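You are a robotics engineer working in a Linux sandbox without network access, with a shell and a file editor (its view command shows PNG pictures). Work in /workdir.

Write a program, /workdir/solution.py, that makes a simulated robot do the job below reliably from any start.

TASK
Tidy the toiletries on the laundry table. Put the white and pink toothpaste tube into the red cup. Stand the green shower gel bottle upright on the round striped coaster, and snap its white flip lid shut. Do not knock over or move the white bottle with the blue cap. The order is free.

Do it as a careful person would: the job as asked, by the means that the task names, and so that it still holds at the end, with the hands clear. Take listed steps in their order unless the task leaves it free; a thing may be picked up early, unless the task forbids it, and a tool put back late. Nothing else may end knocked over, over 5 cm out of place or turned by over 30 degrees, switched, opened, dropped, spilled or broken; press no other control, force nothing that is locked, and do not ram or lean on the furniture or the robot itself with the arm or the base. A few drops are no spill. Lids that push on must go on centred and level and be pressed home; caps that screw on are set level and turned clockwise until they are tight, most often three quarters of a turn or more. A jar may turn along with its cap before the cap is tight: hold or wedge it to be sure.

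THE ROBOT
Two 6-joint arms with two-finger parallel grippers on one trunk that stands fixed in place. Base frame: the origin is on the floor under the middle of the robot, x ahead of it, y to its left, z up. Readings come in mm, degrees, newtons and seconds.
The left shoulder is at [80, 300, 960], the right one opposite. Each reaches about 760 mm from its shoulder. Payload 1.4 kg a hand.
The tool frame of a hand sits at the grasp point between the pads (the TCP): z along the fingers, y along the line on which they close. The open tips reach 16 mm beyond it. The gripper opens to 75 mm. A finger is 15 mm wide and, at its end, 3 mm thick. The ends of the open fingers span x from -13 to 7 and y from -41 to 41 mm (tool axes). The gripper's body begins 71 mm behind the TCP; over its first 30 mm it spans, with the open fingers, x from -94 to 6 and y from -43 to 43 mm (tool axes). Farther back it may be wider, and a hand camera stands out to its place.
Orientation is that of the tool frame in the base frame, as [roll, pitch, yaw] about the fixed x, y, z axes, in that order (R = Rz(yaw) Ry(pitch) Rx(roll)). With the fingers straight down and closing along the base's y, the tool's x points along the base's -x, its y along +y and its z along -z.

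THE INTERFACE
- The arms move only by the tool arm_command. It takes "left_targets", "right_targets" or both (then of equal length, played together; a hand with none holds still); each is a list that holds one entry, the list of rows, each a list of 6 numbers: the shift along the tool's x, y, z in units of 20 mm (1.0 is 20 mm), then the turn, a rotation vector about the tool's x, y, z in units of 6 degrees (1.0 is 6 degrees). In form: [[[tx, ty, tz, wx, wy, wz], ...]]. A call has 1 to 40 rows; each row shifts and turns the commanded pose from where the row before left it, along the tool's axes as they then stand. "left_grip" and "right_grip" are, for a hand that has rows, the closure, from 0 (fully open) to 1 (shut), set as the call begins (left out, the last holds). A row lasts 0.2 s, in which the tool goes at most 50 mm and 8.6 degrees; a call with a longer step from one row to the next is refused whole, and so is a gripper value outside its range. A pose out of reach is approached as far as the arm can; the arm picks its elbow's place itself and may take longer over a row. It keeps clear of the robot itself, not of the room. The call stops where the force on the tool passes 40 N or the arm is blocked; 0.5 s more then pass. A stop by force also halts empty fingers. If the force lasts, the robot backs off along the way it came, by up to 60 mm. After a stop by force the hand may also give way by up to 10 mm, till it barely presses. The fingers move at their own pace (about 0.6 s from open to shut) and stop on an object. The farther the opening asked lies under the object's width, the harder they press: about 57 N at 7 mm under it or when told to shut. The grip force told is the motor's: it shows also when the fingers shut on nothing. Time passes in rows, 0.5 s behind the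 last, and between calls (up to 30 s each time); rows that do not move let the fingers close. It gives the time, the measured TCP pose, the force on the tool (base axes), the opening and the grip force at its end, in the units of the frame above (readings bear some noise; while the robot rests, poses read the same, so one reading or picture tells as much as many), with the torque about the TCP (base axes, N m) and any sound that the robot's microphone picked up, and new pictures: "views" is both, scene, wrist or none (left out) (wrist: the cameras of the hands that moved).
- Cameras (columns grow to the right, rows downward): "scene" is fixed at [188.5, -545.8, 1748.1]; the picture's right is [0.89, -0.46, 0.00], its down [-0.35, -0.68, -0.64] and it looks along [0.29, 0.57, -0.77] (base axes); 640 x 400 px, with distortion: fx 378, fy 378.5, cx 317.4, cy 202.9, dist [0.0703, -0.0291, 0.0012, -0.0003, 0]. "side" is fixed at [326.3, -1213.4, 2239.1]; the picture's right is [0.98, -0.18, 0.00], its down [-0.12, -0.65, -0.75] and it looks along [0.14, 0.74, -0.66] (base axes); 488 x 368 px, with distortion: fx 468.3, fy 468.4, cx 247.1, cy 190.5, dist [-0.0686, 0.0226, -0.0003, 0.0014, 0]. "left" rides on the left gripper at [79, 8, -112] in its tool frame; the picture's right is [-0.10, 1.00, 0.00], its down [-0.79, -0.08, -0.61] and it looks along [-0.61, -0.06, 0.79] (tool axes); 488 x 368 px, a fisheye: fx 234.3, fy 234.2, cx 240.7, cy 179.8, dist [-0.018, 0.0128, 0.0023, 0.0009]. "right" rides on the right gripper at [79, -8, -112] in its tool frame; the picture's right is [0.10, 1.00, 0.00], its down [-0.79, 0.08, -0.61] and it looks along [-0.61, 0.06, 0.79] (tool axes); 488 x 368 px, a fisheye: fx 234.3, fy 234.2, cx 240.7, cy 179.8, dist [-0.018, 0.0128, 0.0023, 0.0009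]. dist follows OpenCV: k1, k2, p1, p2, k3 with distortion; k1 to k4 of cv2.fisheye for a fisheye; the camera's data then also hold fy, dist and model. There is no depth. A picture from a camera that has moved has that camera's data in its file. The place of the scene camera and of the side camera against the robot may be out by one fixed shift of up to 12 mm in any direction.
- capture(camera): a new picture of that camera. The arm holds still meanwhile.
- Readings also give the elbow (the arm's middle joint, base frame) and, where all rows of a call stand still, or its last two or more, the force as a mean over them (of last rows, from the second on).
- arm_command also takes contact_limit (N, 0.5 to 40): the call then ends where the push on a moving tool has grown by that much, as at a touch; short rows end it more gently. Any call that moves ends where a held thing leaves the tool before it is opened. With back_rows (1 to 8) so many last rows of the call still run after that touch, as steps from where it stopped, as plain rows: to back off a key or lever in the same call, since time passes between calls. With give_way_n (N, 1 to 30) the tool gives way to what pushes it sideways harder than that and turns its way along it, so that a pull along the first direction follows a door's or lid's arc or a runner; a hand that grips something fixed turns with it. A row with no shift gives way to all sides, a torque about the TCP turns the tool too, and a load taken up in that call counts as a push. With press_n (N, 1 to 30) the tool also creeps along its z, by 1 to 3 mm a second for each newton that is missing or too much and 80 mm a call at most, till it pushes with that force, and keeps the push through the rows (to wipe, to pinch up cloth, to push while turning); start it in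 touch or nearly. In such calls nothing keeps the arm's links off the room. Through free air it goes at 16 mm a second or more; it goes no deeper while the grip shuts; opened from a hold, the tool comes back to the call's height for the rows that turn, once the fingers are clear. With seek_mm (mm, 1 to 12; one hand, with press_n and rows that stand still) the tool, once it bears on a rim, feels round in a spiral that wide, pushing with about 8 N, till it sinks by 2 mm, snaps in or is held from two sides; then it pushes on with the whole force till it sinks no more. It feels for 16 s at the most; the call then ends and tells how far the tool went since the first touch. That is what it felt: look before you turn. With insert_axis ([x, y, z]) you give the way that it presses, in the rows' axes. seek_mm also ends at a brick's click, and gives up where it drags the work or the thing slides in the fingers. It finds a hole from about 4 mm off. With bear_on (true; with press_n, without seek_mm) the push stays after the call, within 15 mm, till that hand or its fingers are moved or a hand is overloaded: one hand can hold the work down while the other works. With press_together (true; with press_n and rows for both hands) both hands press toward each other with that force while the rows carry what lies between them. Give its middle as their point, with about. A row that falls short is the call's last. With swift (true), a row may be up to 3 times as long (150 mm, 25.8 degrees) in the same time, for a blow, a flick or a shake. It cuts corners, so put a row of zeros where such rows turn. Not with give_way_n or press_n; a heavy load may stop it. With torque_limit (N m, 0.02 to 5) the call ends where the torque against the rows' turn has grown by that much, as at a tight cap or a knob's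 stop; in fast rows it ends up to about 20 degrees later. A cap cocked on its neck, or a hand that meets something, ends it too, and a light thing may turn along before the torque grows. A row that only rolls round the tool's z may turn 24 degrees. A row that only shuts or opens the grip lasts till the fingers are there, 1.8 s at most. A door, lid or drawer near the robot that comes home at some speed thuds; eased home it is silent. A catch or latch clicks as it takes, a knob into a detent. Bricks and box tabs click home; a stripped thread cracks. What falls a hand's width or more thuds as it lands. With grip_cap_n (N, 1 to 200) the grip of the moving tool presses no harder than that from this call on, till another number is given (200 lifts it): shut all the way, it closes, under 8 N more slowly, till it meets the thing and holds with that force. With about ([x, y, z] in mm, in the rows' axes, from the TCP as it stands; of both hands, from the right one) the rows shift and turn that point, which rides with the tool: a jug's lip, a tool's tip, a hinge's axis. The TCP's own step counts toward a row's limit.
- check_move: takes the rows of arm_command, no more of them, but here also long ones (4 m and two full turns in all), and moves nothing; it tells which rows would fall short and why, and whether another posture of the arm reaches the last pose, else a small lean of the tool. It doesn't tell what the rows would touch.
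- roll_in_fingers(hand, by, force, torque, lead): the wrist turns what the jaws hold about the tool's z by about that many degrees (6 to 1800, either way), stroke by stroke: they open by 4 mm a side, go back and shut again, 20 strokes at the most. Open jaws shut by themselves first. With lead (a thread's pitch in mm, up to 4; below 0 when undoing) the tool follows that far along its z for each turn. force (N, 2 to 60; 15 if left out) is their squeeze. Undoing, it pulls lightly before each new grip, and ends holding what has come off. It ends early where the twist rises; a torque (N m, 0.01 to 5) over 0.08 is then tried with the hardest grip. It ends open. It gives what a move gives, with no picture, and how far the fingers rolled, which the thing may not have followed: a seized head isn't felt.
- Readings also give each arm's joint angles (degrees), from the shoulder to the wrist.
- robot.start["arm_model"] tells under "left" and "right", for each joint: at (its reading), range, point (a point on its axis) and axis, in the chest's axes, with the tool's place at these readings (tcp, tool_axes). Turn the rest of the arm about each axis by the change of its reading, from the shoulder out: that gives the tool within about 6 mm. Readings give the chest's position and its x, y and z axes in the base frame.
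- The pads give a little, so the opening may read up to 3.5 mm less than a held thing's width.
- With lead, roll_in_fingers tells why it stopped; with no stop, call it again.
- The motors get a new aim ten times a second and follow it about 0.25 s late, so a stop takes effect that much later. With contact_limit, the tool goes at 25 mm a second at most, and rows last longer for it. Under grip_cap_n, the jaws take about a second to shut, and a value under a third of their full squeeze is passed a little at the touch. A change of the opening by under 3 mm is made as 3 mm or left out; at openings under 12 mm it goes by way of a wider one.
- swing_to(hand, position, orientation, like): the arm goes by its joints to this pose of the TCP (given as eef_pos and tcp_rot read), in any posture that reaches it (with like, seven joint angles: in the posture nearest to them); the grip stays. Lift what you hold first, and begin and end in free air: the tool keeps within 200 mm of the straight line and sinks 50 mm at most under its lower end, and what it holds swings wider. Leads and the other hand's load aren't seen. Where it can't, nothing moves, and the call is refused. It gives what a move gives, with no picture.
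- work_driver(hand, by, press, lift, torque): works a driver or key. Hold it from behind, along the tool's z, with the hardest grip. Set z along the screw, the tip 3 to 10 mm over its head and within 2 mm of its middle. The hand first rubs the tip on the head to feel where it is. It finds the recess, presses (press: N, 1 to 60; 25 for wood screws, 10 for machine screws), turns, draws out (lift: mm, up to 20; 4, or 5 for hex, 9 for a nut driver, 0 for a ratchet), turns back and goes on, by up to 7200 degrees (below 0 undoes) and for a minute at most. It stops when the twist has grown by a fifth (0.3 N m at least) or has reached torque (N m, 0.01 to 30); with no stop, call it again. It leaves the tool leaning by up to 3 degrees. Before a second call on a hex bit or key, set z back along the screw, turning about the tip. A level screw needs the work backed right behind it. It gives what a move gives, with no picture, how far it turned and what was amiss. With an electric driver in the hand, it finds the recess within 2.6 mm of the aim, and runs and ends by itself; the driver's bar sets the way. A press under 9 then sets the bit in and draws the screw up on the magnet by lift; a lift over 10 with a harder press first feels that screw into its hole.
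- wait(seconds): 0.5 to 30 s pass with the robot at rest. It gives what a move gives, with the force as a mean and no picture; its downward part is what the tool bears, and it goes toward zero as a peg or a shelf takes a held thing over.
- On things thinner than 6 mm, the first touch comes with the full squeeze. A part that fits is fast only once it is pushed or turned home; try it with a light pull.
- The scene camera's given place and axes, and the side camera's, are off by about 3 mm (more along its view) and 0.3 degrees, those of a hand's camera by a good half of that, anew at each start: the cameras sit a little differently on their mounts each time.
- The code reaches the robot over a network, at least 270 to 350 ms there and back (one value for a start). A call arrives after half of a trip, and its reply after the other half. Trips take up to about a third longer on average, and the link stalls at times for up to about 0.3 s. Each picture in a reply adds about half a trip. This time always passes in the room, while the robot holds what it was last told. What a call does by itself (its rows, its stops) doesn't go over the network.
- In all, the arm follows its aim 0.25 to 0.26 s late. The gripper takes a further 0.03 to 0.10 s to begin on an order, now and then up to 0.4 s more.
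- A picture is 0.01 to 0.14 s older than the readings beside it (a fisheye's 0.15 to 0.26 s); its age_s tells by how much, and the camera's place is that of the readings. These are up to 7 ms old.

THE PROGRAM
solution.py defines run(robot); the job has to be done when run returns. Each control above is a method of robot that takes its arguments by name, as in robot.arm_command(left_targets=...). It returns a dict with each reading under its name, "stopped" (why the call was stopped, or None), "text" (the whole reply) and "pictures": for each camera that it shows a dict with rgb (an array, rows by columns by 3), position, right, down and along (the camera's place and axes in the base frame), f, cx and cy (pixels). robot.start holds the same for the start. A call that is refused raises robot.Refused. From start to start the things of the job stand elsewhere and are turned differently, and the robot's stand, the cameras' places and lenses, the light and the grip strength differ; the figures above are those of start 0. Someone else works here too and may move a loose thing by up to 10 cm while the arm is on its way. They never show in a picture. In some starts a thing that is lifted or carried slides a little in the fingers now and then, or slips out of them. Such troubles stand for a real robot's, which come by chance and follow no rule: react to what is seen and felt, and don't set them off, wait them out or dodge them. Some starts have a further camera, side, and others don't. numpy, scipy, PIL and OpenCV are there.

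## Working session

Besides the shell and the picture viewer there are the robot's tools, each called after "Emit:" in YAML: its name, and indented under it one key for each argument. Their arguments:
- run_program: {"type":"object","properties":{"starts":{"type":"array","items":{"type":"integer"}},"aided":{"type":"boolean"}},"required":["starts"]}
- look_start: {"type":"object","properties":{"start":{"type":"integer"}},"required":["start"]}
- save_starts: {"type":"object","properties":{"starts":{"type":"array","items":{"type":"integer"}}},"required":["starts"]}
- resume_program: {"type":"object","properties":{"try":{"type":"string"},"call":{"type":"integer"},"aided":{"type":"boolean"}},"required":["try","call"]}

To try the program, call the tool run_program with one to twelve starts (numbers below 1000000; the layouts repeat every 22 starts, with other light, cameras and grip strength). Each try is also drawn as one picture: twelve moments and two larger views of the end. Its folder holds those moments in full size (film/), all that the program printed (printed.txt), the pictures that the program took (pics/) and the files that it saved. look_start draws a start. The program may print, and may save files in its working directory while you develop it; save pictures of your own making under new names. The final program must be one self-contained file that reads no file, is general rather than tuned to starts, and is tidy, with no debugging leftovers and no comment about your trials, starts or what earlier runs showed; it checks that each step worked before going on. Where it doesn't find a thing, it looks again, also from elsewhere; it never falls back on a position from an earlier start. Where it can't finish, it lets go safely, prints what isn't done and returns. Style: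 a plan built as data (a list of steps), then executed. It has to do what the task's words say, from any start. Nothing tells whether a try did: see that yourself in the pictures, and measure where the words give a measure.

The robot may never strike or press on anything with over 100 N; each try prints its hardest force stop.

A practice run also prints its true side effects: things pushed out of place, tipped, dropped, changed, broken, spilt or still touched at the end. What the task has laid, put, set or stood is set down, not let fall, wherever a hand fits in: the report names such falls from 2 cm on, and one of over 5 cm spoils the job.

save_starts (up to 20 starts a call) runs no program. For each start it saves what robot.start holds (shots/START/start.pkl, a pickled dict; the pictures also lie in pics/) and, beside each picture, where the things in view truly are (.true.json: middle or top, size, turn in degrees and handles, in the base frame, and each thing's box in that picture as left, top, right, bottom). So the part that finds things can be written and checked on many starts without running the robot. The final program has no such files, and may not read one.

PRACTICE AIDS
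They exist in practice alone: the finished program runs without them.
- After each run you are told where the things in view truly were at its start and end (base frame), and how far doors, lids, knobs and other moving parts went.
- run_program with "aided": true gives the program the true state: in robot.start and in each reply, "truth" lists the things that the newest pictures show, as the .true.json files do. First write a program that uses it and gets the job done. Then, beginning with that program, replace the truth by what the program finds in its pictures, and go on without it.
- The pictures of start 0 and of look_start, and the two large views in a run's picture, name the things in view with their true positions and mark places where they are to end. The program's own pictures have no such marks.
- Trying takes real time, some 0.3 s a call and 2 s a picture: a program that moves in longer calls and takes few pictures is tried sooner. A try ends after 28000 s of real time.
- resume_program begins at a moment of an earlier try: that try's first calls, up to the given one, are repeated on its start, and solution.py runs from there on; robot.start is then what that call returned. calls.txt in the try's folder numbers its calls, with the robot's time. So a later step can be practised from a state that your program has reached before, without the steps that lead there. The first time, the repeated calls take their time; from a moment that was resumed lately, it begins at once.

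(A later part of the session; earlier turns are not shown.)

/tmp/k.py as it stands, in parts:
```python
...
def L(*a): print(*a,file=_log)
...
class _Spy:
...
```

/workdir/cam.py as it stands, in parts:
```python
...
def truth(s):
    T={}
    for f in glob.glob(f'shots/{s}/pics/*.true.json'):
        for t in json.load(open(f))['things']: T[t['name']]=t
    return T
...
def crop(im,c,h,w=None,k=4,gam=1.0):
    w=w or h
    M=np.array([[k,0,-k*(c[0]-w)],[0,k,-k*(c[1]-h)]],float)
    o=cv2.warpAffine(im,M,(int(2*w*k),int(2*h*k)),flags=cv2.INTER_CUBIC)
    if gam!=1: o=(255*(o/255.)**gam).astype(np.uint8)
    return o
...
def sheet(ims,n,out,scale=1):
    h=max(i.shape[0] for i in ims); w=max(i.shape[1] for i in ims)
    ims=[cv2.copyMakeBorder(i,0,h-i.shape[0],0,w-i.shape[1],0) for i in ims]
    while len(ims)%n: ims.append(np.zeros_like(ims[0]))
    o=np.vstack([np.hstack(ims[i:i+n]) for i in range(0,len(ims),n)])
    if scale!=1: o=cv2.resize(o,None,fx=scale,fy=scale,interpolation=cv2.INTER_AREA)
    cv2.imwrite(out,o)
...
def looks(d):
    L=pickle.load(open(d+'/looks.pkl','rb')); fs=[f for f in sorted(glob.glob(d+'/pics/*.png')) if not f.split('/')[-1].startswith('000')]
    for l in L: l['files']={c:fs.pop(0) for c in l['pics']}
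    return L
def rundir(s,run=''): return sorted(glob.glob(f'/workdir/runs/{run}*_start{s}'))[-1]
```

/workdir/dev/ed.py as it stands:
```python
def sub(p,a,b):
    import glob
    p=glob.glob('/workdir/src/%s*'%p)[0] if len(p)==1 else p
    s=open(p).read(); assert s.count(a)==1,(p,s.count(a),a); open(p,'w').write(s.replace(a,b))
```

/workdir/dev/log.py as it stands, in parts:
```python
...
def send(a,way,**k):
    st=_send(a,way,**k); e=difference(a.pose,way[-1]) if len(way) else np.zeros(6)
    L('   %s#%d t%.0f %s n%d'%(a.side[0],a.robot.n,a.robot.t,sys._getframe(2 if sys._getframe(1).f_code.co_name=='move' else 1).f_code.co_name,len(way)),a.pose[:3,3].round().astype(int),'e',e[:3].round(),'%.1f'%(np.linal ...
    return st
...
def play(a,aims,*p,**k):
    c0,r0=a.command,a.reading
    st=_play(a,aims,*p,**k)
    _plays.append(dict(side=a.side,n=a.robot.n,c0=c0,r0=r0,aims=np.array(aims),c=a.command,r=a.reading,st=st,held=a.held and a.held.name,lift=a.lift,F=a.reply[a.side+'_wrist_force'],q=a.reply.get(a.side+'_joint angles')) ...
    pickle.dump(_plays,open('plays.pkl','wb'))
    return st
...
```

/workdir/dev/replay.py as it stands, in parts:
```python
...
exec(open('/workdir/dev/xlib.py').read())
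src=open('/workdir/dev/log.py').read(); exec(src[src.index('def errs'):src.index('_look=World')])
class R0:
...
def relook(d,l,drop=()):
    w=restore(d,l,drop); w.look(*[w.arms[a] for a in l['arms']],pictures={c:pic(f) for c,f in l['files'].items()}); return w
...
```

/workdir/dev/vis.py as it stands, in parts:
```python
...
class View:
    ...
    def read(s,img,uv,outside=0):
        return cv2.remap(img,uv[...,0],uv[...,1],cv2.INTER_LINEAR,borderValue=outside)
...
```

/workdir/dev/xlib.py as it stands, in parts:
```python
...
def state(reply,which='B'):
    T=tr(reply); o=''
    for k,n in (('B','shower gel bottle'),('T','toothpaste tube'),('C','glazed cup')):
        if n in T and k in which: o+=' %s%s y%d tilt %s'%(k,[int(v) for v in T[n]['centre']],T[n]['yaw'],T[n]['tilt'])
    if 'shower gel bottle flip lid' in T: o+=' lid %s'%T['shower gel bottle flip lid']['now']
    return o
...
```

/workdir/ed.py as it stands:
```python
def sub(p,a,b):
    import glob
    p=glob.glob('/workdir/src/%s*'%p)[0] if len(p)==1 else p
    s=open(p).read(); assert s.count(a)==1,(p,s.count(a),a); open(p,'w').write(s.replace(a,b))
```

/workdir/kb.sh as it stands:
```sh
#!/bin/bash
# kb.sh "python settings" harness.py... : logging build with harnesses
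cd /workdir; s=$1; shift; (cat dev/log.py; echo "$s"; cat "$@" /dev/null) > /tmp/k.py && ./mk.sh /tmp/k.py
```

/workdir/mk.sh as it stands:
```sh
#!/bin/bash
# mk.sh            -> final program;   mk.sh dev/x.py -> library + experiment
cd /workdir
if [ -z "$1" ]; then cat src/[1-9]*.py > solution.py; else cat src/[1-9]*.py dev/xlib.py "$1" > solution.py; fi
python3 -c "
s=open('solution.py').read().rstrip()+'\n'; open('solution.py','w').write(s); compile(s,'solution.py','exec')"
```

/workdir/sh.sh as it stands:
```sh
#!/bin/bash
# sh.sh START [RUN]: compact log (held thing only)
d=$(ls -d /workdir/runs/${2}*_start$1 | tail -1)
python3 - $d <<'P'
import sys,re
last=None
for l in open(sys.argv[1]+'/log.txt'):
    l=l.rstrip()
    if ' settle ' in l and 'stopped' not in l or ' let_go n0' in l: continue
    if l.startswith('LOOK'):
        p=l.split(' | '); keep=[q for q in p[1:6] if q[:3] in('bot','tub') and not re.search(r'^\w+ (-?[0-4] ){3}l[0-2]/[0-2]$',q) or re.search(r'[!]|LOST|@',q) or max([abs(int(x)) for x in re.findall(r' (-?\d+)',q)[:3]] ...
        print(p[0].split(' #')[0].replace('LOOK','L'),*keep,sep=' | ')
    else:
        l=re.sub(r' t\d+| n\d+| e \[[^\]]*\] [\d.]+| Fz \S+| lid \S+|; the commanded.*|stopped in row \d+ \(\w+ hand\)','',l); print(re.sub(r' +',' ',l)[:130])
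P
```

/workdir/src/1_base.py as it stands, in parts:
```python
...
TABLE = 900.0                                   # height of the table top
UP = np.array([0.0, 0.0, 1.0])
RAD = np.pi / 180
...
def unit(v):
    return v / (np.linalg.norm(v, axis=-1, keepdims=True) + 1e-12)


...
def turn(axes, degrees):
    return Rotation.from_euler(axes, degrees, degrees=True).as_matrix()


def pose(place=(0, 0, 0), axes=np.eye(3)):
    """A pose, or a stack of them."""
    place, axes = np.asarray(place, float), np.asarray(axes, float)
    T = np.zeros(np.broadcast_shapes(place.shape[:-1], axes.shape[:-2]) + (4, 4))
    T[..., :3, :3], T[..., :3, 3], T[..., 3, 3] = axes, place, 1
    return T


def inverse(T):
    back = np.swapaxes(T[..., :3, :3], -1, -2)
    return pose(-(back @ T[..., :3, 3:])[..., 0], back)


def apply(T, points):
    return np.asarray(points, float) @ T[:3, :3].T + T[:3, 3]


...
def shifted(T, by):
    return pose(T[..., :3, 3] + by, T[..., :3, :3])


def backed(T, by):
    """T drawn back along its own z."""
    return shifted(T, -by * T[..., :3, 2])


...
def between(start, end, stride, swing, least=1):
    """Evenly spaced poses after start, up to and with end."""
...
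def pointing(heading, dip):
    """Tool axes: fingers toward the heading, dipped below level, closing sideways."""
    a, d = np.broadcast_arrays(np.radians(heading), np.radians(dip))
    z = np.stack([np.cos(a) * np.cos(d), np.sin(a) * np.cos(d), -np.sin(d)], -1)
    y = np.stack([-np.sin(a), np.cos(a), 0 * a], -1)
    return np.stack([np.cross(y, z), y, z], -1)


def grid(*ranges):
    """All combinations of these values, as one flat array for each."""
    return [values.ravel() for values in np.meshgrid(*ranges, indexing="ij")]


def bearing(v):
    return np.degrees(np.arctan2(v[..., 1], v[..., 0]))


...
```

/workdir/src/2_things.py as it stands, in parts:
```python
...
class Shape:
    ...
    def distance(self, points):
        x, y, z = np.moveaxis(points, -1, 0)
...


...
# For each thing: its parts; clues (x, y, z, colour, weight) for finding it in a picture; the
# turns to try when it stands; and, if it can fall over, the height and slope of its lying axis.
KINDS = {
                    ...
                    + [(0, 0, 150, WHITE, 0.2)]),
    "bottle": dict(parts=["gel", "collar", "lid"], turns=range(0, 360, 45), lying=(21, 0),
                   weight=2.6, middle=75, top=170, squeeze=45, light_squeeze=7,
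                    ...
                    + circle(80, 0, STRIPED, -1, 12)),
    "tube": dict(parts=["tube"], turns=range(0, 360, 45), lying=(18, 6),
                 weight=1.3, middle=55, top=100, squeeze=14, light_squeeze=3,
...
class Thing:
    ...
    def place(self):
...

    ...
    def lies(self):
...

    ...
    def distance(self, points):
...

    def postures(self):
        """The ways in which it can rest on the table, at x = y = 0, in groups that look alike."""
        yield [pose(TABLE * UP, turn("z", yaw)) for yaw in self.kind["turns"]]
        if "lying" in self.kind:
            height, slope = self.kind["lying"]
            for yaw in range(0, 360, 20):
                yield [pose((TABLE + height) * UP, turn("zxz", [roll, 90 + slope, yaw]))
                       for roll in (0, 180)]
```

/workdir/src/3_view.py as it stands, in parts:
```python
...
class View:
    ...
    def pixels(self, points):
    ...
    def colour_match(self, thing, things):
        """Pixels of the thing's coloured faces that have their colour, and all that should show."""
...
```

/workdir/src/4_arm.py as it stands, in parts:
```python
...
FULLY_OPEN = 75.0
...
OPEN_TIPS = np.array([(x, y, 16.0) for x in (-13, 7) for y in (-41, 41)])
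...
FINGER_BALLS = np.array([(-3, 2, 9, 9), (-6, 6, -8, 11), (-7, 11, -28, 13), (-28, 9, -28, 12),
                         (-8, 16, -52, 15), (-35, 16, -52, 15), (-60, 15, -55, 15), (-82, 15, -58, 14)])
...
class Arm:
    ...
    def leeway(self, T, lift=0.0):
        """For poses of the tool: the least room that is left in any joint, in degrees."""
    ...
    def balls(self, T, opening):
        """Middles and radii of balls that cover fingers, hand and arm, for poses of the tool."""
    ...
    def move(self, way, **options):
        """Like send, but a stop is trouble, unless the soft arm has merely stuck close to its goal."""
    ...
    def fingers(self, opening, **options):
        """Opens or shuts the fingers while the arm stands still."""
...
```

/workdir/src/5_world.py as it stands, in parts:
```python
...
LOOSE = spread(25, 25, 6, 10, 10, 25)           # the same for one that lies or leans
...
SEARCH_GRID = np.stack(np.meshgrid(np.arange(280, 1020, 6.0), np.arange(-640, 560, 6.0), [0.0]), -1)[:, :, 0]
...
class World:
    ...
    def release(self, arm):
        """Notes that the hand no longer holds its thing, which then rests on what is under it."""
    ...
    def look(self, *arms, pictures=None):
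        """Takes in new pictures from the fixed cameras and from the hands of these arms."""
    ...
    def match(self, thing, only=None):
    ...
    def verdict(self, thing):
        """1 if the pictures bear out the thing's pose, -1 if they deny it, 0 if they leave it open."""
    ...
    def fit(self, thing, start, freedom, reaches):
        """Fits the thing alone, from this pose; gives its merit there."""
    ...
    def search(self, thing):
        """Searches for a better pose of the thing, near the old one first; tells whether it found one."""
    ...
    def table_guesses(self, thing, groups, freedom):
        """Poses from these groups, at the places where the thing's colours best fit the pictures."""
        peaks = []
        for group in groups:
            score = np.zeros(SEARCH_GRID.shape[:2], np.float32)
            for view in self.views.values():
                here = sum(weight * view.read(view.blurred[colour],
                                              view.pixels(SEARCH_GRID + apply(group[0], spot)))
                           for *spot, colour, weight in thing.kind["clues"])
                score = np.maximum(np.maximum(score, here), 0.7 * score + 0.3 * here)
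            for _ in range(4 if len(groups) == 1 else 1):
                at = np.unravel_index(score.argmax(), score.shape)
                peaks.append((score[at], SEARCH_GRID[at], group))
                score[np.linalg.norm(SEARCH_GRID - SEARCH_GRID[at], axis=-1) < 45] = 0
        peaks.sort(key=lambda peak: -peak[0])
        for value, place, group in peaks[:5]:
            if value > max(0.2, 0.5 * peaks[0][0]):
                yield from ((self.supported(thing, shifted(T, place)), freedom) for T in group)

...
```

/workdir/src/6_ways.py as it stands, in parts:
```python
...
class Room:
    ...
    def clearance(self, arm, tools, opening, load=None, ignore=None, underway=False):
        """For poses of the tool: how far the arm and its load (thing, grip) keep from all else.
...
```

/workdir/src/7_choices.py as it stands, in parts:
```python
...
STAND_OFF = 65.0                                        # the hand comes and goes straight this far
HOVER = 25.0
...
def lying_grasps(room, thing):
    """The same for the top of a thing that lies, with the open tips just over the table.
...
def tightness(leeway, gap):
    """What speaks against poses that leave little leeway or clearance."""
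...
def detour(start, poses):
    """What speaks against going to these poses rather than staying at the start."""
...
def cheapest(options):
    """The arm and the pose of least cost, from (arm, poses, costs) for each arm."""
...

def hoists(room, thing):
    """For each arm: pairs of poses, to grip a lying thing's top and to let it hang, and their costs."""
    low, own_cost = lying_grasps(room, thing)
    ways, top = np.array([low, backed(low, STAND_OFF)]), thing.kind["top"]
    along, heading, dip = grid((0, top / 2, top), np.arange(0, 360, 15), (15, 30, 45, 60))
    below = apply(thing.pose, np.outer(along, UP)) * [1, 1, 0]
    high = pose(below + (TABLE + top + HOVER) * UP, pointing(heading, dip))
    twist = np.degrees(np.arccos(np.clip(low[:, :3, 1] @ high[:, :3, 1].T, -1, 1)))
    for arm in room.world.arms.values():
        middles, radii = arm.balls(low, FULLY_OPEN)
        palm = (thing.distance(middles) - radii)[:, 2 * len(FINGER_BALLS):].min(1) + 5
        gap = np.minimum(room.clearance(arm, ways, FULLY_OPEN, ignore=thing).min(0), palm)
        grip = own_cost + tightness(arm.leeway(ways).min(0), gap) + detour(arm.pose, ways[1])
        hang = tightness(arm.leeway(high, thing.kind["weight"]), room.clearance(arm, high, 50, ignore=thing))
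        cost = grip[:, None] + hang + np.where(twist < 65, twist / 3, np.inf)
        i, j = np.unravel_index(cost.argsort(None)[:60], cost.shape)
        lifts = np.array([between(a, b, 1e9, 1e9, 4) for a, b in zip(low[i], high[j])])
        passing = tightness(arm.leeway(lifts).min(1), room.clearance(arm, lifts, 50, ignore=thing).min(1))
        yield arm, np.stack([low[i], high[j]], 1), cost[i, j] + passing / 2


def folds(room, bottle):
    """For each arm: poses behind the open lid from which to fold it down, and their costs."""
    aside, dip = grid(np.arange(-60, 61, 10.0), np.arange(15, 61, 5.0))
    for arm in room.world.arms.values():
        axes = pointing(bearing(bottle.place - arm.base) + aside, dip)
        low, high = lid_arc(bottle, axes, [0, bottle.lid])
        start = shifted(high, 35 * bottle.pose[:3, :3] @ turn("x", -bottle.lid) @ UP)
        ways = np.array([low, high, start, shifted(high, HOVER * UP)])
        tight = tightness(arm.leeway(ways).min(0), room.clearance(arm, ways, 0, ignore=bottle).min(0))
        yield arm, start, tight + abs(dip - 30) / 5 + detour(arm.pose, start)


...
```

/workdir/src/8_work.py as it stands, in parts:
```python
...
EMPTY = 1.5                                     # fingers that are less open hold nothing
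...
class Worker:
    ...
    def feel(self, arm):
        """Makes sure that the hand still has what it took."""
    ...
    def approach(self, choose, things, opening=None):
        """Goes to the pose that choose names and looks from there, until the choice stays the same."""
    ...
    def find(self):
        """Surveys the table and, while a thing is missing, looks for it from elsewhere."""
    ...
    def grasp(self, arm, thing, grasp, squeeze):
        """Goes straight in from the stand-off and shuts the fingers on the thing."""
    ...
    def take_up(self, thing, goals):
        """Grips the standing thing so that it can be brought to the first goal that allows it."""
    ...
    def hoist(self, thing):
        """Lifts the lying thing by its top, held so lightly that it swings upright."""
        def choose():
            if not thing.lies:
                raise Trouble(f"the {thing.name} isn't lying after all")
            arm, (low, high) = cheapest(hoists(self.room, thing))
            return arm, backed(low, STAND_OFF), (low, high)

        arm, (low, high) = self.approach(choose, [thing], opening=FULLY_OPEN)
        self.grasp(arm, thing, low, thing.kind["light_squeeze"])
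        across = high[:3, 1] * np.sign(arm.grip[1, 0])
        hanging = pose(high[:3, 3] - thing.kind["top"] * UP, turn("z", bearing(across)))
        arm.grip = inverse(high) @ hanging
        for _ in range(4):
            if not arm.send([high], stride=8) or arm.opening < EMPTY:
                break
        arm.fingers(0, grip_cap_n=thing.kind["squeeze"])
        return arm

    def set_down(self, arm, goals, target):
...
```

```bash
cd /workdir; ./sh.sh 21 | sed -n '/KNOCK bot/,+52p' | cut -c1-125
```

```text
KNOCK bottle toward 303 f 0.35 1
 l#60 travel [ 455 277 1076] lift 3 op 38.7 43.2 B[443, 276, 1009] y-155 tilt 1
 l#61 set_down [ 497 213 1055] lift 3 op 38.6 42.2 B[468, 240, 1000] y-152 tilt 32
 l#63 set_down [ 457 210 1104] lift 3 op 74.6 0.0 B[497, 213, 921] y-142 tilt 90
 l#67 recover [ 457 211 1103] lift 0 op 0.0 40.1
L10 | bot 3 1 -0 l91/90
 l#71 travel [ 261 300 1130] lift 0 op 0.0 40.0
L11 | bot 3 1 -0 l91/90
 l#76 travel [ 444 216 1026] lift 0 op 75.0 0.1
L12 | bot 3 1 -0 l90/90
 l#80 travel [531 175 977] lift 0 op 75.0 0.1
L13 | bot 2 1 -0 l90/90
 l#84 grasp [543 159 945] lift 0 op 75.0 0.2
 l#86 grasp [550 149 922] lift 0 op 75.0 0.0
 l#89 hoist [ 555 149 1019] lift 0 op 25.4 0.0 B[499, 204, 921] y-140 tilt 90 : the held thing left the tool
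 l#90 hoist [ 555 149 1115] lift 3 op 0.0 21.1 B[499, 204, 921] y-140 tilt 90
 l#93 recover [ 555 149 1114] lift 0 op 0.0 21.4
L14 | bot 2 1 0 l90/90
 l#97 travel [ 260 300 1130] lift 0 op 0.0 21.5
L15 | bot 2 1 -0 l90/90
 l#102 travel [ 448 209 1027] lift 0 op 74.9 0.0
L16 | bot 2 1 -0 l90/90
 l#106 travel [532 168 981] lift 0 op 74.9 0.0
L17 | bot 2 1 -0 l90/90
 l#113 grasp [545 152 947] lift 0 op 74.9 0.1
 l#115 grasp [552 142 923] lift 0 op 74.9 0.1
 l#118 hoist [ 501 208 1089] lift 3 op 38.4 5.0 B[502, 197, 995] y-144 tilt 1
L18
 l#124 travel [ 539 257 1110] lift 3 op 38.1 41.9 B[549, 251, 1018] y-115 tilt 3
L19 | bot 1 3 -0 l3/3
 l#129 travel [ 554 340 1114] lift 3 op 38.1 41.9 B[566, 338, 1022] y-88 tilt 4
L20 | bot 0 3 -1 l4/4
 l#135 set_down [ 558 340 1091] lift 3 op 38.1 41.3 B[568, 340, 998] y-87 tilt 3
 l#138 set_down [ 555 339 1088] lift 0 op 38.1 41.3 B[565, 338, 996] y-87 tilt 3
 l#141 let_go [ 510 330 1134] lift 0 op 75.0 0.0
L21
 l#145 travel [ 261 300 1130] lift 0 op 75.0 0.1
 r#146 travel [ 397 -305 1087] lift 0 op 75.0 0.0
L22
 r#150 travel [ 499 -307 1051] lift 0 op 75.0 0.1
L23
 r#155 grasp [ 535 -315 1032] lift 0 op 75.0 0.1
 r#157 grasp [ 558 -318 1023] lift 0 op 75.0 0.0
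 r#161 take_up [ 561 -318 1045] lift 1 op 14.7 12.7 T[557, -316, 1001] y169 tilt 2
L24
KNOCK tube toward 252 f 0.40 0
 r#166 travel [ 570 -219 1049] lift 1 op 14.7 12.6 T[566, -220, 1007] y169 tilt 2
 r#167 set_down [ 553 -280 1029] lift 1 op 14.6 13.2 T[554, -259, 991] y168 tilt 27
 r#169 set_down [ 500 -278 1064] lift 1 op 75.0 0.0 T[487, -284, 913] y128 tilt 95
 r#173 recover [ 498 -278 1060] lift 0 op 0.0 0.2
L25 | tub 2 2 1 l96/96
 r#177 travel [ 262 -302 1130] lift 0 op 0.0 0.1
L26 | tub 2 2 1 l96/96
```

```bash
cd /workdir && ./sh.sh 21 | sed -n '/KNOCK tube/,+26p' | cut -c1-125; echo; ./sh.sh 2 | sed -n '/KNOCK bot/,+14p' | cut -c1-125
```

```text
KNOCK tube toward 252 f 0.40 0
 r#166 travel [ 570 -219 1049] lift 1 op 14.7 12.6 T[566, -220, 1007] y169 tilt 2
 r#167 set_down [ 553 -280 1029] lift 1 op 14.6 13.2 T[554, -259, 991] y168 tilt 27
 r#169 set_down [ 500 -278 1064] lift 1 op 75.0 0.0 T[487, -284, 913] y128 tilt 95
 r#173 recover [ 498 -278 1060] lift 0 op 0.0 0.2
L25 | tub 2 2 1 l96/96
 r#177 travel [ 262 -302 1130] lift 0 op 0.0 0.1
L26 | tub 2 2 1 l96/96
 r#182 travel [ 370 -307 1045] lift 0 op 74.7 0.0
L27 | tub 2 3 0 l96/96
 r#186 travel [ 456 -311 980] lift 0 op 74.7 0.1
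L28 | tub 2 3 0 l96/96
 r#191 grasp [ 467 -303 945] lift 0 op 74.7 0.0
 r#193 grasp [ 475 -297 922] lift 0 op 74.7 0.1
 r#196 hoist [ 553 -240 1025] lift 0 op 19.7 0.0 T[504, -273, 911] y129 tilt 96 : the held thing left the tool
 r#197 hoist [ 559 -232 1033] lift 1 op 0.0 17.9 T[504, -273, 911] y129 tilt 96
 r#200 recover [ 559 -233 1031] lift 0 op 0.0 18.2
L29 | tub 1 3 1 l96/96
 r#204 travel [ 260 -300 1129] lift 0 op 0.0 17.8
L30 | tub 1 3 1 l96/96
 r#209 travel [ 383 -298 1040] lift 0 op 75.0 0.0
L31 | tub 1 3 1 l96/96
 r#213 travel [ 470 -297 981] lift 0 op 75.0 0.0
L32 | tub 1 3 1 l96/96
 r#217 grasp [ 482 -287 945] lift 0 op 75.0 0.0
 r#218 grasp [ 489 -282 921] lift 0 op 75.0 0.0
 r#223 hoist [ 493 -282 1027] lift 0 op 25.8 0.2 T[443, -314, 911] y129 tilt 96 : the held thing left the tool

KNOCK bottle toward 251 f 0.27 6
 l#63 travel [ 632 36 1079] lift 3 op 37.0 43.0 B[624, 45, 1013] y86 tilt 1
 l#64 set_down [ 605 -40 1057] lift 3 op 37.0 42.4 B[608, 0, 1001] y88 tilt 30
 l#66 set_down [ 574 -4 1100] lift 3 op 75.0 0.1 B[622, -52, 934] y-5 tilt 90
 l#70 recover [ 573 -4 1098] lift 0 op 0.0 33.0
L10 | bot! -40 83 108 l29/90
 l#74 recover [ 547 21 1130] lift 0 op 0.0 33.2
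 l#75 travel [ 259 300 1128] lift 0 op 0.0 33.0
L11 | bot! -41 82 110 l30/90
L12 | bot LOST
 l#84 travel [ 338 142 1160] lift 0 op 0.0 32.8
L13 | bot LOST
 l#88 travel [ 480 302 1162] lift 0 op 0.0 33.2
L14 | bot LOST
 l#92 travel [ 260 303 1133] lift 0 op 0.0 33.4
```

```bash
cd /workdir && ls -la --time-style=full-iso runs/024_start2 runs/024_start21 runs/023_start15 runs/021_start15 | grep -v pics | cut -c30-120; ls -la --time-style=full-iso runs/024_start21/pics | sed -n '4,8p;$p' | cut -c30-120; uptime; grep -c LOOK runs/024_start2/log.txt; grep LOOK runs/024_start2/log.txt | awk '{print $4}' | tr '\n' ' '; sed -n '86,90p;193,197p' runs/024_start21/calls.txt
```

```text
4096 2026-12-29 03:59:34.363256560 +0000 .
4096 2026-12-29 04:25:28.579186762 +0000 ..
7623 1970-01-01 00:00:00.000000000 +0000 calls.txt
4096 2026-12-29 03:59:34.351256560 +0000 film
0556 1970-01-01 00:00:00.000000000 +0000 film.png
2858 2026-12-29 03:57:17.190150126 +0000 printed.txt
1406 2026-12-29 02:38:31.960532957 +0000 solution.py



096 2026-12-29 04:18:51.791204581 +0000 .
096 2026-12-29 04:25:28.579186762 +0000 ..
428 1970-01-01 00:00:00.000000000 +0000 calls.txt
096 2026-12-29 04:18:51.783204581 +0000 film
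754 1970-01-01 00:00:00.000000000 +0000 film.png
905 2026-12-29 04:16:22.310615447 +0000 printed.txt
631 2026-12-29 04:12:58.437524310 +0000 solution.py



4096 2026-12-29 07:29:10.442691782 +0000 .
4096 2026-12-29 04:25:28.579186762 +0000 ..
0077 1970-01-01 00:00:00.000000000 +0000 calls.txt
4096 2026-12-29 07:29:10.382691785 +0000 film
3499 1970-01-01 00:00:00.000000000 +0000 film.png
6409 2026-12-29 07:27:30.554696268 +0000 log.txt
9863 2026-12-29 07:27:30.550696268 +0000 looks.pkl
2846 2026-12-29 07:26:51.169240904 +0000 plays.pkl
1049 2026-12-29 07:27:30.554696268 +0000 printed.txt
3578 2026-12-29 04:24:31.489598832 +0000 solution.py



4096 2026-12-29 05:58:15.226936770 +0000 .
4096 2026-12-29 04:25:28.579186762 +0000 ..
9119 1970-01-01 00:00:00.000000000 +0000 calls.txt
4096 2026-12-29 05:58:15.182936772 +0000 film
3104 1970-01-01 00:00:00.000000000 +0000 film.png
3987 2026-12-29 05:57:04.390939951 +0000 log.txt
3820 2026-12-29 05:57:04.386939951 +0000 looks.pkl
0076 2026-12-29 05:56:38.126585054 +0000 plays.pkl
 985 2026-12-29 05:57:04.390939951 +0000 printed.txt
3578 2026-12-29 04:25:28.585643948 +0000 solution.py
71 1970-01-01 00:00:00.000000000 +0000 000_left.json
39 1970-01-01 00:00:00.000000000 +0000 000_left.png
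68 1970-01-01 00:00:00.000000000 +0000 000_right.json
80 1970-01-01 00:00:00.000000000 +0000 000_right.png
72 1970-01-01 00:00:00.000000000 +0000 000_scene.json
79 1970-01-01 00:00:00.000000000 +0000 448_right.png
 07:30:23 up  4:58,  0 users,  load average: 0.06, 0.07, 0.07
71
| 2.8s 1.0s 1.1s 1.1s 1.0s 1.0s 0.5s 0.6s 2.7s 6.3s 12.1s 14.0s 14.2s 8.8s 8.2s 8.1s 10.4s 12.8s 10.1s 10.7s 12.4s 13.4s 8.8s 12.8s 13.4s 8.8s 8.6s 9.4s 10.2s 9.5s 6.8s 6.5s 11.3s 14.7s 14.0s 9.2s 11.9s 26.0s 12.1s 8.1s 9.2s 18.3s 14.2s 7.5s 17.3s 20.4s 16.9s 10.0s 15.5s 21.2s 13.1s 9.8s 11.4s 21.1s 10.6s 8.9s 18.2s 20.7s 10.2s 9.9s 9.5s 11.5s 7.1s 5.3s 9.3s 10.9s 5.6s 6.7s 12.3s 14.9s 86 133.6 s arm_command
87 134.9 s arm_command
88 139.3 s arm_command
89 142.9 s arm_command
90 145.9 s arm_command
193 311.2 s arm_command
194 313.1 s arm_command
195 314.4 s arm_command
196 318.1 s arm_command
197 323.6 s arm_command
```

```bash
cd /workdir && export OPENBLAS_NUM_THREADS=1
python3 - <<'E'
from ed import sub
s=open('src/7_choices.py').read()
a=s.index('def hoists'); b=s.index('def folds')
s=s[:a]+'''def hoist_arc(thing, low, high):
    """Poses of the tool from low to high that swing a lying thing's top up about its foot."""
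    arc, foot = between(low, high, np.inf, np.inf, least=24), np.r_[thing.place[:2], TABLE]
    radius = np.linspace(*np.linalg.norm([low[:3, 3] - foot, high[:3, 3] - foot], axis=1), len(arc))
    return pose(foot + radius[:, None] * unit(arc[:, :3, 3] - foot), arc[:, :3, :3])


def hoists(room, thing):
    """For each arm: pairs of poses, to grip a lying thing's top and to hold it upright, and their costs."""
    low, own_cost = lying_grasps(room, thing)
    ways = np.array([low, backed(low, STAND_OFF)])
    high = pose([*thing.place[:2], TABLE + thing.kind["top"]],
                pointing(*grid(np.arange(0, 360, 15), (15, 30, 45, 60))))
    twist = np.degrees(np.arccos(np.clip(low[:, :3, 1] @ high[:, :3, 1].T, -1, 1)))
    for arm in room.world.arms.values():
        middles, radii = arm.balls(low, FULLY_OPEN)
        palm = (thing.distance(middles) - radii)[:, 2 * len(FINGER_BALLS):].min(1) + 5
        gap = np.minimum(room.clearance(arm, ways, FULLY_OPEN, ignore=thing).min(0), palm)
        grip = own_cost + tightness(arm.leeway(ways).min(0), gap) + detour(arm.pose, ways[1])
        hold = tightness(arm.leeway(shifted(high, HOVER * UP), thing.kind["weight"]),
                         room.clearance(arm, high, 50, ignore=thing))
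        cost = grip[:, None] + hold + np.where(twist < 80, twist / 3, np.inf)
        i, j = np.unravel_index(cost.argsort(None)[:100], cost.shape)
        arcs = np.array([hoist_arc(thing, *pair)[3::4] for pair in zip(low[i], high[j])])
        passing = tightness(arm.leeway(arcs).min(1), room.clearance(arm, arcs, 50, ignore=thing).min(1))
        yield arm, np.stack([low[i], high[j]], 1), cost[i, j] + passing / 2


'''+s[b:]
open('src/7_choices.py','w').write(s)
sub('8','''        across = high[:3, 1] * np.sign(arm.grip[1, 0])
        hanging = pose(high[:3, 3] - thing.kind["top"] * UP, turn("z", bearing(across)))
        arm.grip = inverse(high) @ hanging
        for _ in range(4):
            if not arm.send([high], stride=8) or arm.opening < EMPTY:
                break
        arm.fingers(0, grip_cap_n=thing.kind["squeeze"])
        return arm
''','''        arc = hoist_arc(thing, low, high)
        yaw = bearing(high[:3, 1]) - bearing(apply(inverse(thing.pose), low[:3, 3] + 1e6 * low[:3, 1]))
        arm.grip = inverse(high) @ pose([*thing.place[:2], TABLE], turn("z", yaw))
        for piece in np.array_split(arc, 3):
            arm.send(piece, lift=arm.weight / 2)
            self.feel(arm)
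        arm.fingers(0, grip_cap_n=thing.kind["squeeze"])
        arm.send([shifted(high, HOVER * UP)], stride=6)
        return arm
''')
sub('8','''        yaw = bearing(high[:3, 1]) - bearing(apply(inverse(thing.pose), low[:3, 3] + 1e6 * low[:3, 1]))
''','''        yaw = bearing(high[:3, 1]) - bearing(arm.grip[1, :3])
''')
sub('2','''            height, slope = self.kind["lying"]
            for yaw in range(0, 360, 20):
                yield [pose((TABLE + height) * UP, turn("zxz", [roll, 90 + slope, yaw]))
                       for roll in (0, 180)]
''','''''')
sub('2','''        if "lying" in self.kind:
''','''        for (roll, height, slope), yaw in itertools.product(self.kind.get("lying", ()), range(0, 360, 20)):
            yield [pose((TABLE + height) * UP, turn("zxz", [roll + flip, 90 + slope, yaw]))
                   for flip in (0, 180)]
''')
sub('2','lying=(21, 0)','lying=[(0, 21, 0), (90, 33, 0)]'); sub('2','lying=(18, 6)','lying=[(0, 19, 6)]')
sub('2','and, if it can fall over, the height and slope of its lying axis.','and, if it can fall over, its roll, height and slope as it lies.')
sub('dev/log.py',"F=a.reply","op=a.opening,F=a.reply")
E
python3 dev/t9.py bottle 88 | tail -1;  python3 dev/t9.py tube 88 | tail -1; python3 dev/replay.py 2 10 11 12
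```

```text
Counter({'on_coaster': 64, 'stood_handy': 15, 'NONE': 9})
Counter({'in_cup': 49, 'NONE': 33, 'stood_handy': 6})
10 l 7.0s  | cup 2 -1 -0 | cle 2 -1 -0 | bot 2 -2 1 l90/90 | coa 2 -2 0 | tub 2 -2 1 l0/0 | lid 0/-0.0
11 lr 8.0s  | cup 2 -1 -0 | cle 2 -1 -0 | bot! -41 82 110 l30/90 | coa 2 -1 0 | tub 3 -1 1 l0/0 | lid 0/-0.0
12 lr 16.4s  | cup 2 -1 -0 | cle 2 -1 -0 | bot LOST | coa 2 -1 0 | tub 2 -1 1 l0/0 | lid 0/-0.0
```

```bash
cd /workdir && export OPENBLAS_NUM_THREADS=1 && cat > /tmp/a.py <<'E'
import sys; sys.path[:0]=['/workdir','/workdir/dev']
from replay import *
d=rundir(2); L=looks(d); w10=relook(d,L[10]); good=w10.things['bottle'].pose
w=relook(d,L[12]); t=w.things['bottle']; P=list(t.postures())
for g in (P[1:19],P[19:]):
  for T,f in w.table_guesses(t,g,LOOSE):
    m=w.fit(t,T,f,(12,8,5,4,3)); print(T[:3,3].round(),round(bearing(T[:3,2])),'->',t.place.round(),round(bearing(t.pose[:3,2])),round(m),w.verdict(t),w.match(t).round())
  print()
m=w.fit(t,good,LOOSE,(5,4,3)); print('true',t.place.round(),round(bearing(t.pose[:3,2])),m,w.verdict(t),[(v.match(t,w.known).round(),v.colour_match(t,w.known).round()) for v in w.views.values()])
ims=[]
for v in w.views.values():
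    c=v.pixels(apply(good,90*UP)[None])[0]; ims.append(crop(np.ascontiguousarray(v.lens['rgb'][:,:,::-1]),c,45,45,k=4))
sheet(ims,4,'viz/o.png')
E
python3 /tmp/a.py
```

```text
[670. -16. 921.] -90 -> [670.   0. 926.] -91 -181 -1 [ 71. 561.]
[670. -16. 921.] -90 -> [670.  -0. 926.] -92 -179 -1 [ 72. 557.]
[592. -94. 921.] 30 -> [608. -93. 929.] 30 -84 0 [133. 483.]
[592. -94. 921.] 30 -> [608. -93. 930.] 30 -88 0 [129. 484.]
[610. -94. 921.] 70 -> [615. -93. 929.] 78 -138 -1 [132. 600.]
[610. -94. 921.] 70 -> [614. -95. 930.] 79 -135 -1 [143. 619.]
[ 634. -100.  921.] 90 -> [638. -97. 922.] 90 -132 -1 [139. 602.]
[ 634. -100.  921.] 90 -> [638. -96. 921.] 90 -132 -1 [146. 619.]
[724. -16. 921.] -150 -> [719. -29. 913.] -150 -103 0 [137. 532.]
[724. -16. 921.] -150 -> [719. -29. 913.] -150 -105 0 [135. 534.]

[634.   8. 933.] -90 -> [628.  34. 934.] -93 325 1 [596. 602.]
[634.   8. 933.] -90 -> [628.  33. 934.] -93 255 1 [530. 611.]
[568. -94. 933.] 30 -> [590. -99. 939.] 34 -147 -1 [ 84. 515.]
[568. -94. 933.] 30 -> [600. -93. 939.] 34 -108 0 [125. 518.]
[ 604. -106.  933.] 70 -> [619. -95. 936.] 82 -2 0 [271. 606.]
[ 604. -106.  933.] 70 -> [619. -90. 936.] 78 -26 0 [239. 589.]
[ 628. -106.  933.] 90 -> [623. -92. 934.] 87 86 1 [360. 610.]
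[ 628. -106.  933.] 90 -> [622. -87. 934.] 86 59 1 [327. 597.]
[700. -34. 933.] -150 -> [695. -23. 921.] -141 -138 -1 [104. 539.]
[700. -34. 933.] -150 -> [707. -20. 923.] -145 -126 -1 [123. 555.]

true [628.  34. 934.] -93 325.4387951556772 1 [(array([196., 179.]), array([1097., 1135.])), (array([126., 119.]), array([417., 458.])), (array([112., 146.]), array([493., 616.])), (array([162., 158.]), array([636., 705.]))]
```

View /workdir/viz/o.png

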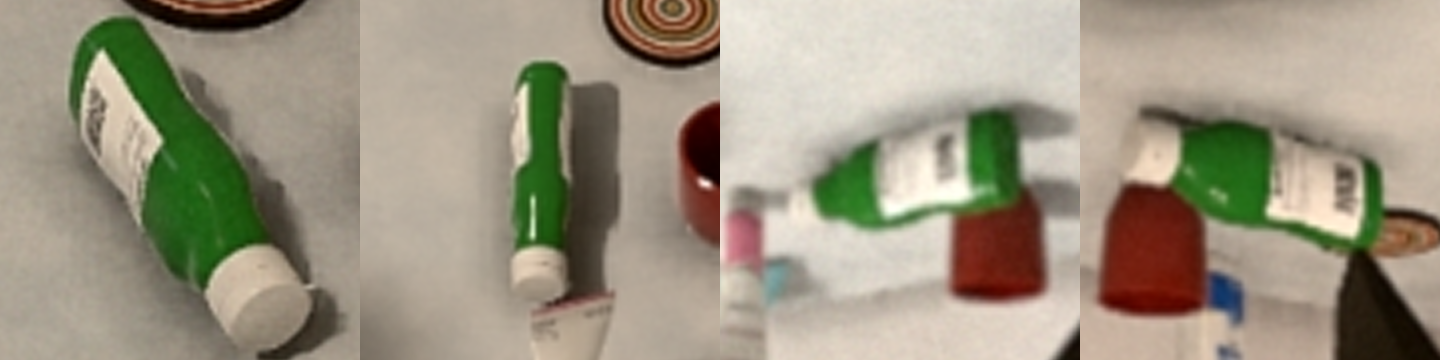

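```bash
cd /workdir && export OPENBLAS_NUM_THREADS=1 && python3 - <<'E'
from ed import sub
sub('5','''            score = np.zeros(SEARCH_GRID.shape[:2], np.float32)
            for view in self.views.values():
                here = sum(weight * view.read(view.blurred[colour],
                                              view.pixels(SEARCH_GRID + apply(group[0], spot)))
                           for *spot, colour, weight in thing.kind["clues"])
                score = np.maximum(np.maximum(score, here), 0.7 * score + 0.3 * here)
            for _ in range(4 if len(groups) == 1 else 1):
''','''            scores = [sum(weight * view.read(view.blurred[colour],
                                             view.pixels(SEARCH_GRID + apply(group[0], spot)))
                          for *spot, colour, weight in thing.kind["clues"]).clip(0)
                      for view in self.views.values()]
            score = 0.6 * np.max(scores, 0) + 0.4 * np.mean(scores, 0)
            for _ in range(4 if len(groups) == 1 else 1):
''')
sub('5','''        for value, place, group in peaks[:5]:
            if value > max(0.2, 0.5 * peaks[0][0]):''','''        for value, place, group in peaks[:7]:
            if value > max(0.15, 0.45 * peaks[0][0]):''')
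E
python3 dev/replay.py 2 10 11 12 13; cat dev/t1.py; (python3 dev/t1.py 0 20 > /tmp/t1a.txt & python3 dev/t1.py 20 40 > /tmp/t1b.txt; wait); cat /tmp/t1a.txt /tmp/t1b.txt | cut -c1-150 | head -5
```

```text
10 l 8.8s  | cup 2 -1 -0 | cle 2 -1 -0 | bot 2 -2 1 l90/90 | coa 2 -2 0 | tub 2 -2 1 l0/0 | lid 0/-0.0
11 lr 9.0s  | cup 2 -1 -0 | cle 2 -1 -0 | bot 2 -2 0 l90/90 | coa 2 -2 0 | tub 2 -1 1 l0/0 | lid 0/-0.0
12 lr 9.4s  | cup 2 -1 -0 | cle 2 -1 -0 | bot 2 -2 0 l90/90 | coa 2 -1 0 | tub 2 -1 1 l0/0 | lid 0/-0.0
13 l 6.7s  | cup 2 -1 -0 | cle 2 -1 -0 | bot 2 -2 1 l90/90 | coa 2 -1 0 | tub 2 -1 1 l0/0 | lid 0/-0.0
import sys,time; sys.path[:0]=['/workdir']
from cam import *
import glob as G
for f in sorted(G.glob('/workdir/src/[1-5]*.py')): exec(compile(open(f).read(),f,'exec'))
NAMES={'bottle':'shower gel bottle','tube':'toothpaste tube','cup':'glazed cup','coaster':'beaded coaster','cleaner':'cream cleaner'}
class R0:
    def __init__(s,d): s.start=d
if __name__=='__main__':
  for s in range(int(sys.argv[1]),int(sys.argv[2])):
    d=load(s); T=truth(s)
    if len(sys.argv)>3: d['pictures'].pop('side')
    w=World(R0(d)); t0=time.process_time(); w.look(pictures=d['pictures']); o='%2d %.1fs'%(s,time.process_time()-t0)
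    for n,t in w.things.items():
        if t.pose is None: o+=' | %s LOST'%n; continue
        e=t.place[:2]-T[NAMES[n]]['centre'][:2]; g,sh=w.match(t)
        o+=' | %s %3.0f %3.0f %.2f%s'%(n[:3],*e,g/max(sh,1),['?','','!'][t.seen])
        if n in('bottle','tube'): o+=' y%4.0f%s'%((bearing(t.pose[:3,0])-T[NAMES[n]]['yaw']+180)%360-180,' LYING' if t.lean>10 else '')
    print(o,'lid',w.things['bottle'].lid)
 0 2.5s | cup   1   5 1.39 | cle   3   4 1.08 | bot  -1   4 1.02 y  -1 | coa   1   7 0.94 | tub  -1   3 1.12 y  -0 lid 70
 1 3.8s | cup   4   7 1.06 | cle   4   8 1.08 | bot   4   6 1.01 y  -2 | coa   4   8 1.06 | tub   5   7 1.17 y   1 lid 70
 2 3.7s | cup  -9   4 0.97 | cle -11   3 0.80 | bot  -9   3 1.13 y  -0 | coa -10   3 1.04 | tub  -8   4 1.19 y   0 lid 70
 3 3.2s | cup   5  -1 0.88 | cle   5  -1 1.07 | bot   4  -2 1.04 y  -1 | coa   5  -1 0.95 | tub   5  -2 0.97 y  -0 lid 70
 4 3.7s | cup   2   5 0.94 | cle   2   7 1.02 | bot   2   5 0.99 y   0 | coa   2   6 0.94 | tub   3   5 0.98 y  -1 lid 70
```

```bash
cd /workdir && export OPENBLAS_NUM_THREADS=1 && cat > t1.sh <<'E'
#!/bin/bash
# t1.sh [x]: first look on the 40 saved starts; prints only the doubtful ones
cd /workdir; export OPENBLAS_NUM_THREADS=1
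python3 dev/t1.py 0 20 $1 > /tmp/t1a.txt & python3 dev/t1.py 20 40 $1 > /tmp/t1b.txt; wait
cat /tmp/t1a.txt /tmp/t1b.txt | python3 -c "
import sys,re,numpy as np
n=0
for l in sys.stdin:
    n+=1; E=np.array(re.findall(r'\| \w+ +(-?\d+) +(-?\d+)',l),float)
    if re.search('LOST|[?!]|LYING',l) or abs(E-np.median(E,0)).max()>6 or not re.search('lid (65|70|75)',l): print(l.rstrip())
print(n,'starts')"
E
chmod +x t1.sh; ./t1.sh; ./t1.sh x
cat > dev/x_hoist.py <<'E'

# ---- development: hoist trials on the tube
def run(robot):
    w=Worker(_Spy(robot)); t=w.tube; w.find()
    arm=w.take_up(t,[in_cup]); T=arm.pose; foot=(T@arm.grip)[:3,3]; d=turn('z',TOWARD)[:,0]
    T2=pose(foot-12*UP)@pose(axes=Rotation.from_rotvec(np.cross(UP,d)*30*RAD).as_matrix())@pose(-foot)@T
    arm.move([T2],stride=20); arm.fingers(75); w.world.release(arm); arm.move([backed(T2,80)]); w.world.look(arm)
    for top,sq in TRIALS:
        t.kind['top']=top
        def choose():
            a,(low,high)=cheapest(hoists(w.room,t)); return a,backed(low,STAND_OFF),(low,high)
        try:
            arm,(low,high)=w.approach(choose,[t],opening=FULLY_OPEN); w.grasp(arm,t,low,sq)
            print('TRIAL',top,sq,'call',arm.robot.n,'z-axis',low[:3,2].round(2),'tube axis',t.pose[:3,2].round(2),'tipz %.1f'%(apply(arm.pose,OPEN_TIPS)[:,2].min()-900),'op',arm.opening,arm.reply[arm.side+'_grasp_force'],state(arm.reply,'T'))
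            arc=hoist_arc(t,low,high)
            for piece in np.array_split(arc,6):
                st=arm.send(piece[1::2],lift=arm.weight/2,still=0); print('   z %.0f op'%arm.pose[2,3],arm.opening,state(arm.reply,'T'),(st or '')[30:60])
                if st: break
            if not st:
                arm.fingers(0,grip_cap_n=14); arm.send([shifted(high,HOVER*UP)],stride=10); print('   up op',arm.opening,state(arm.reply,'T'))
                arm.send(arc[:11:-2],lift=0)
            arm.fingers(75); w.world.release(arm); arm.send([backed(arm.pose,60)]); w.world.look(arm)
        except Trouble as e: print('trouble',e); break
    raise SystemError('end of experiment')
E
./kb.sh "TOWARD=200; TRIALS=[(100,14),(100,6),(88,10)]" dev/x_hoist.py; python3 - <<'E'
from cam import *
for s in range(22):
    T=truth(s); print(s,[int(x) for x in T['toothpaste tube']['centre'][:2]],int(T['toothpaste tube']['yaw']),int(T['laundry table left drawer']['centre'][0]-46) if 'laundry table left drawer' in T else '',end=' | ')
E
```

```text
28 2.4s | cup   1  -5 1.03 | cle   2  -3 1.07 | bot  -1  -4 1.17 y   0 | coa   1  -3 0.94 | tub   1  -4 1.19 y   1 lid 80
40 starts
 0 1.4s | cup   5   3 1.29 | cle   8   2 1.08 | bot   2   2 1.04 y  -1 | coa   6   4 1.16 | tub   2   1 1.28 y  -0 lid 5
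13 2.5s | cup   6   4 0.88 | cle   6   2 1.06 | bot   6   4 1.00 y   1 | coaster LOST | tub   5   4 0.88 y 179 lid 70
16 2.9s | cup   0  15 1.22 | cle   3  16 1.06 | bot   0  16 0.69 y   1 | coa   0  17 0.71? | tub   2  12 0.95 y  -2 lid 75
19 2.2s | cup  15   6 1.08 | cle  17   8 1.05 | bot  14   8 1.07 y   0 | coa  17   8 0.89 | tub  13   5 1.07 y   1 lid 80
25 2.2s | cup   9   3 0.83 | cle   8   4 1.07 | bot   7   2 1.15 y   1 | coa   7   3 0.91 | tub  11   3 1.12 y   0 lid 80
29 4.7s | cup   1  -7 1.11 | cle   0  -7 1.05 | bot  -1  -9 0.89 y  -0 | coa  -1  -9 0.92 | tube LOST lid 75
34 2.0s | cup -12  -5 0.97 | cleaner LOST | bot -13  -6 1.16 y   2 | coa -13  -6 0.87 | tub -11  -4 1.25 y   0 lid 70
35 1.9s | cup   1  -9 0.91 | cleaner LOST | bot   1  -9 1.21 y   1 | coa   1 -10 0.85 | tub   0  -7 1.07 y  -0 lid 70
36 4.1s | cup   2  -1 0.95 | cle   3  -2 1.01 | bottle LOST | coa   4   1 0.98 | tub   0  -1 1.00 y  -2 lid None
38 1.9s | cup  18   0 1.03 | cle  22   1 1.08 | bot  17   2 0.83 y  -1 | coaster LOST | tub  17  -2 1.04 y  -3 lid 55
40 starts
0 [511, -172] -32 520 | 1 [674, -72] 103 520 | 2 [633, -240] -165 520 | 3 [663, -235] 101 570 | 4 [590, -199] -153 620 | 5 [567, -211] 150 620 | 6 [535, -263] -77 520 | 7 [480, -182] 28 520 | 8 [678, -21] -162 520 | 9 [513, -236] 136 520 | 10 [623, -370] -175 520 | 11 [594, -167] -43 520 | 12 [621, -162] 56 420 | 13 [559, -416] -40 470 | 14 [539, 21] -83 520 | 15 [431, -101] -81 420 | 16 [642, -237] -131 520 | 17 [539, -380] 33 520 | 18 [689, -314] 22 520 | 19 [561, -277] 36 520 | 20 [631, -149] 137 420 | 21 [557, -318] 168 470 | 
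```

Emit:
run_program:
  starts: [21]
  aided: true

```text
start 21: the program crashed; ended at 61 s after 34 calls; force stops 0; side effects: none; picture: runs/025_start21/film.png
truly, at the start (base frame, mm): toothpaste tube middle [557.0, -318.0, 982.0], turned 168.0 degrees; glazed cup middle [579.0, -71.0, 945.0], turned -59.0 degrees; shower gel bottle middle [373.0, 245.0, 988.0], turned -155.0 degrees; beaded coaster middle [583.0, 338.0, 904.0], turned 90.0 degrees; shower gel bottle flip lid middle [380.0, 230.0, 1097.0], turned to 70.0 degrees (shut 0.0, open 150.0); cream cleaner middle [899.0, 53.0, 1003.0], turned 159.0 degrees; laundry table right drawer middle [516.0, -423.0, 798.0], slid to 0.0 (shut 0.0, open 270.0); laundry table left drawer middle [516.0, 82.0, 798.0], slid to 0.0 (shut 0.0, open 270.0)
truly, at the end (base frame, mm): toothpaste tube middle [469.0, -369.0, 911.0], turned 92.0 degrees; glazed cup middle [579.0, -71.0, 945.0], turned -59.0 degrees; shower gel bottle middle [373.0, 245.0, 988.0], turned -155.0 degrees; beaded coaster middle [583.0, 338.0, 904.0], turned 90.0 degrees; shower gel bottle flip lid middle [380.0, 230.0, 1097.0], turned to 70.0 degrees (shut 0.0, open 150.0); cream cleaner middle [899.0, 53.0, 1003.0], turned 159.0 degrees; laundry table right drawer middle [516.0, -423.0, 798.0], slid to 0.0 (shut 0.0, open 270.0); fuse box main breaker middle [314.0, 400.0, 1381.0], turned to 28.0 degrees (shut -28.0, open 28.0); fuse box lights breaker middle [340.0, 405.0, 1379.0], turned to 28.0 degrees (shut -28.0, open 28.0); fuse box sockets breaker middle [358.0, 405.0, 1379.0], turned to 28.0 degrees (shut -28.0, open 28.0); fuse box cover middle [430.0, 384.0, 1357.0], turned to -0.0 degrees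 (shut 0.0, open 100.0); spray bottle trigger middle [450.0, -653.0, 1125.0], turned to -0.0 degrees (shut 0.0, open 20.0); spray bottle middle [450.0, -690.0, 1035.0], turned -90.0 degrees; fuse box oven breaker middle [520.0, 405.0, 1379.0], turned to 28.0 degrees (shut -28.0, open 28.0); iron heat dial middle [750.0, -565.0, 979.0], turned to 0.0 degrees (shut 0.0, open 270.0); iron middle [750.0, -550.0, 976.0], turned -90.0 degrees
truly, parts that move: shower gel bottle flip lid turns from 0 (shut) to 150 (open) degrees: 70 at the start, 70 to 70 on the way, 70 at the end; laundry table right drawer slides from 0 (shut) to 270 (open) mm: 0 at the start, 0 to 0 on the way, 0 at the end; laundry table left drawer slides from 0 (shut) to 270 (open) mm: 0 at the start, 0 to 0 on the way, 0 at the end; fuse box main breaker turns from -28 (shut) to 28 (open) degrees: 28 at the start, 28 to 28 on the way, 28 at the end; fuse box cover turns from 0 (shut) to 100 (open) degrees: -0 at the start, -0 to -0 on the way, -0 at the end; fuse box lights breaker turns from -28 (shut) to 28 (open) degrees: 28 at the start, 28 to 28 on the way, 28 at the end; fuse box sockets breaker turns from -28 (shut) to 28 (open) degrees: 28 at the start, 28 to 28 on the way, 28 at the end; fuse box oven breaker turns from -28 (shut) to 28 (open) degrees: 28 at the start, 28 to 28 on the way, 28 at the end
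trouble no arm reaches it
Traceback (most recent call last):
  File "solution.py", line 1666, in run
    raise SystemError('end of experiment')
SystemError: end of experiment
```

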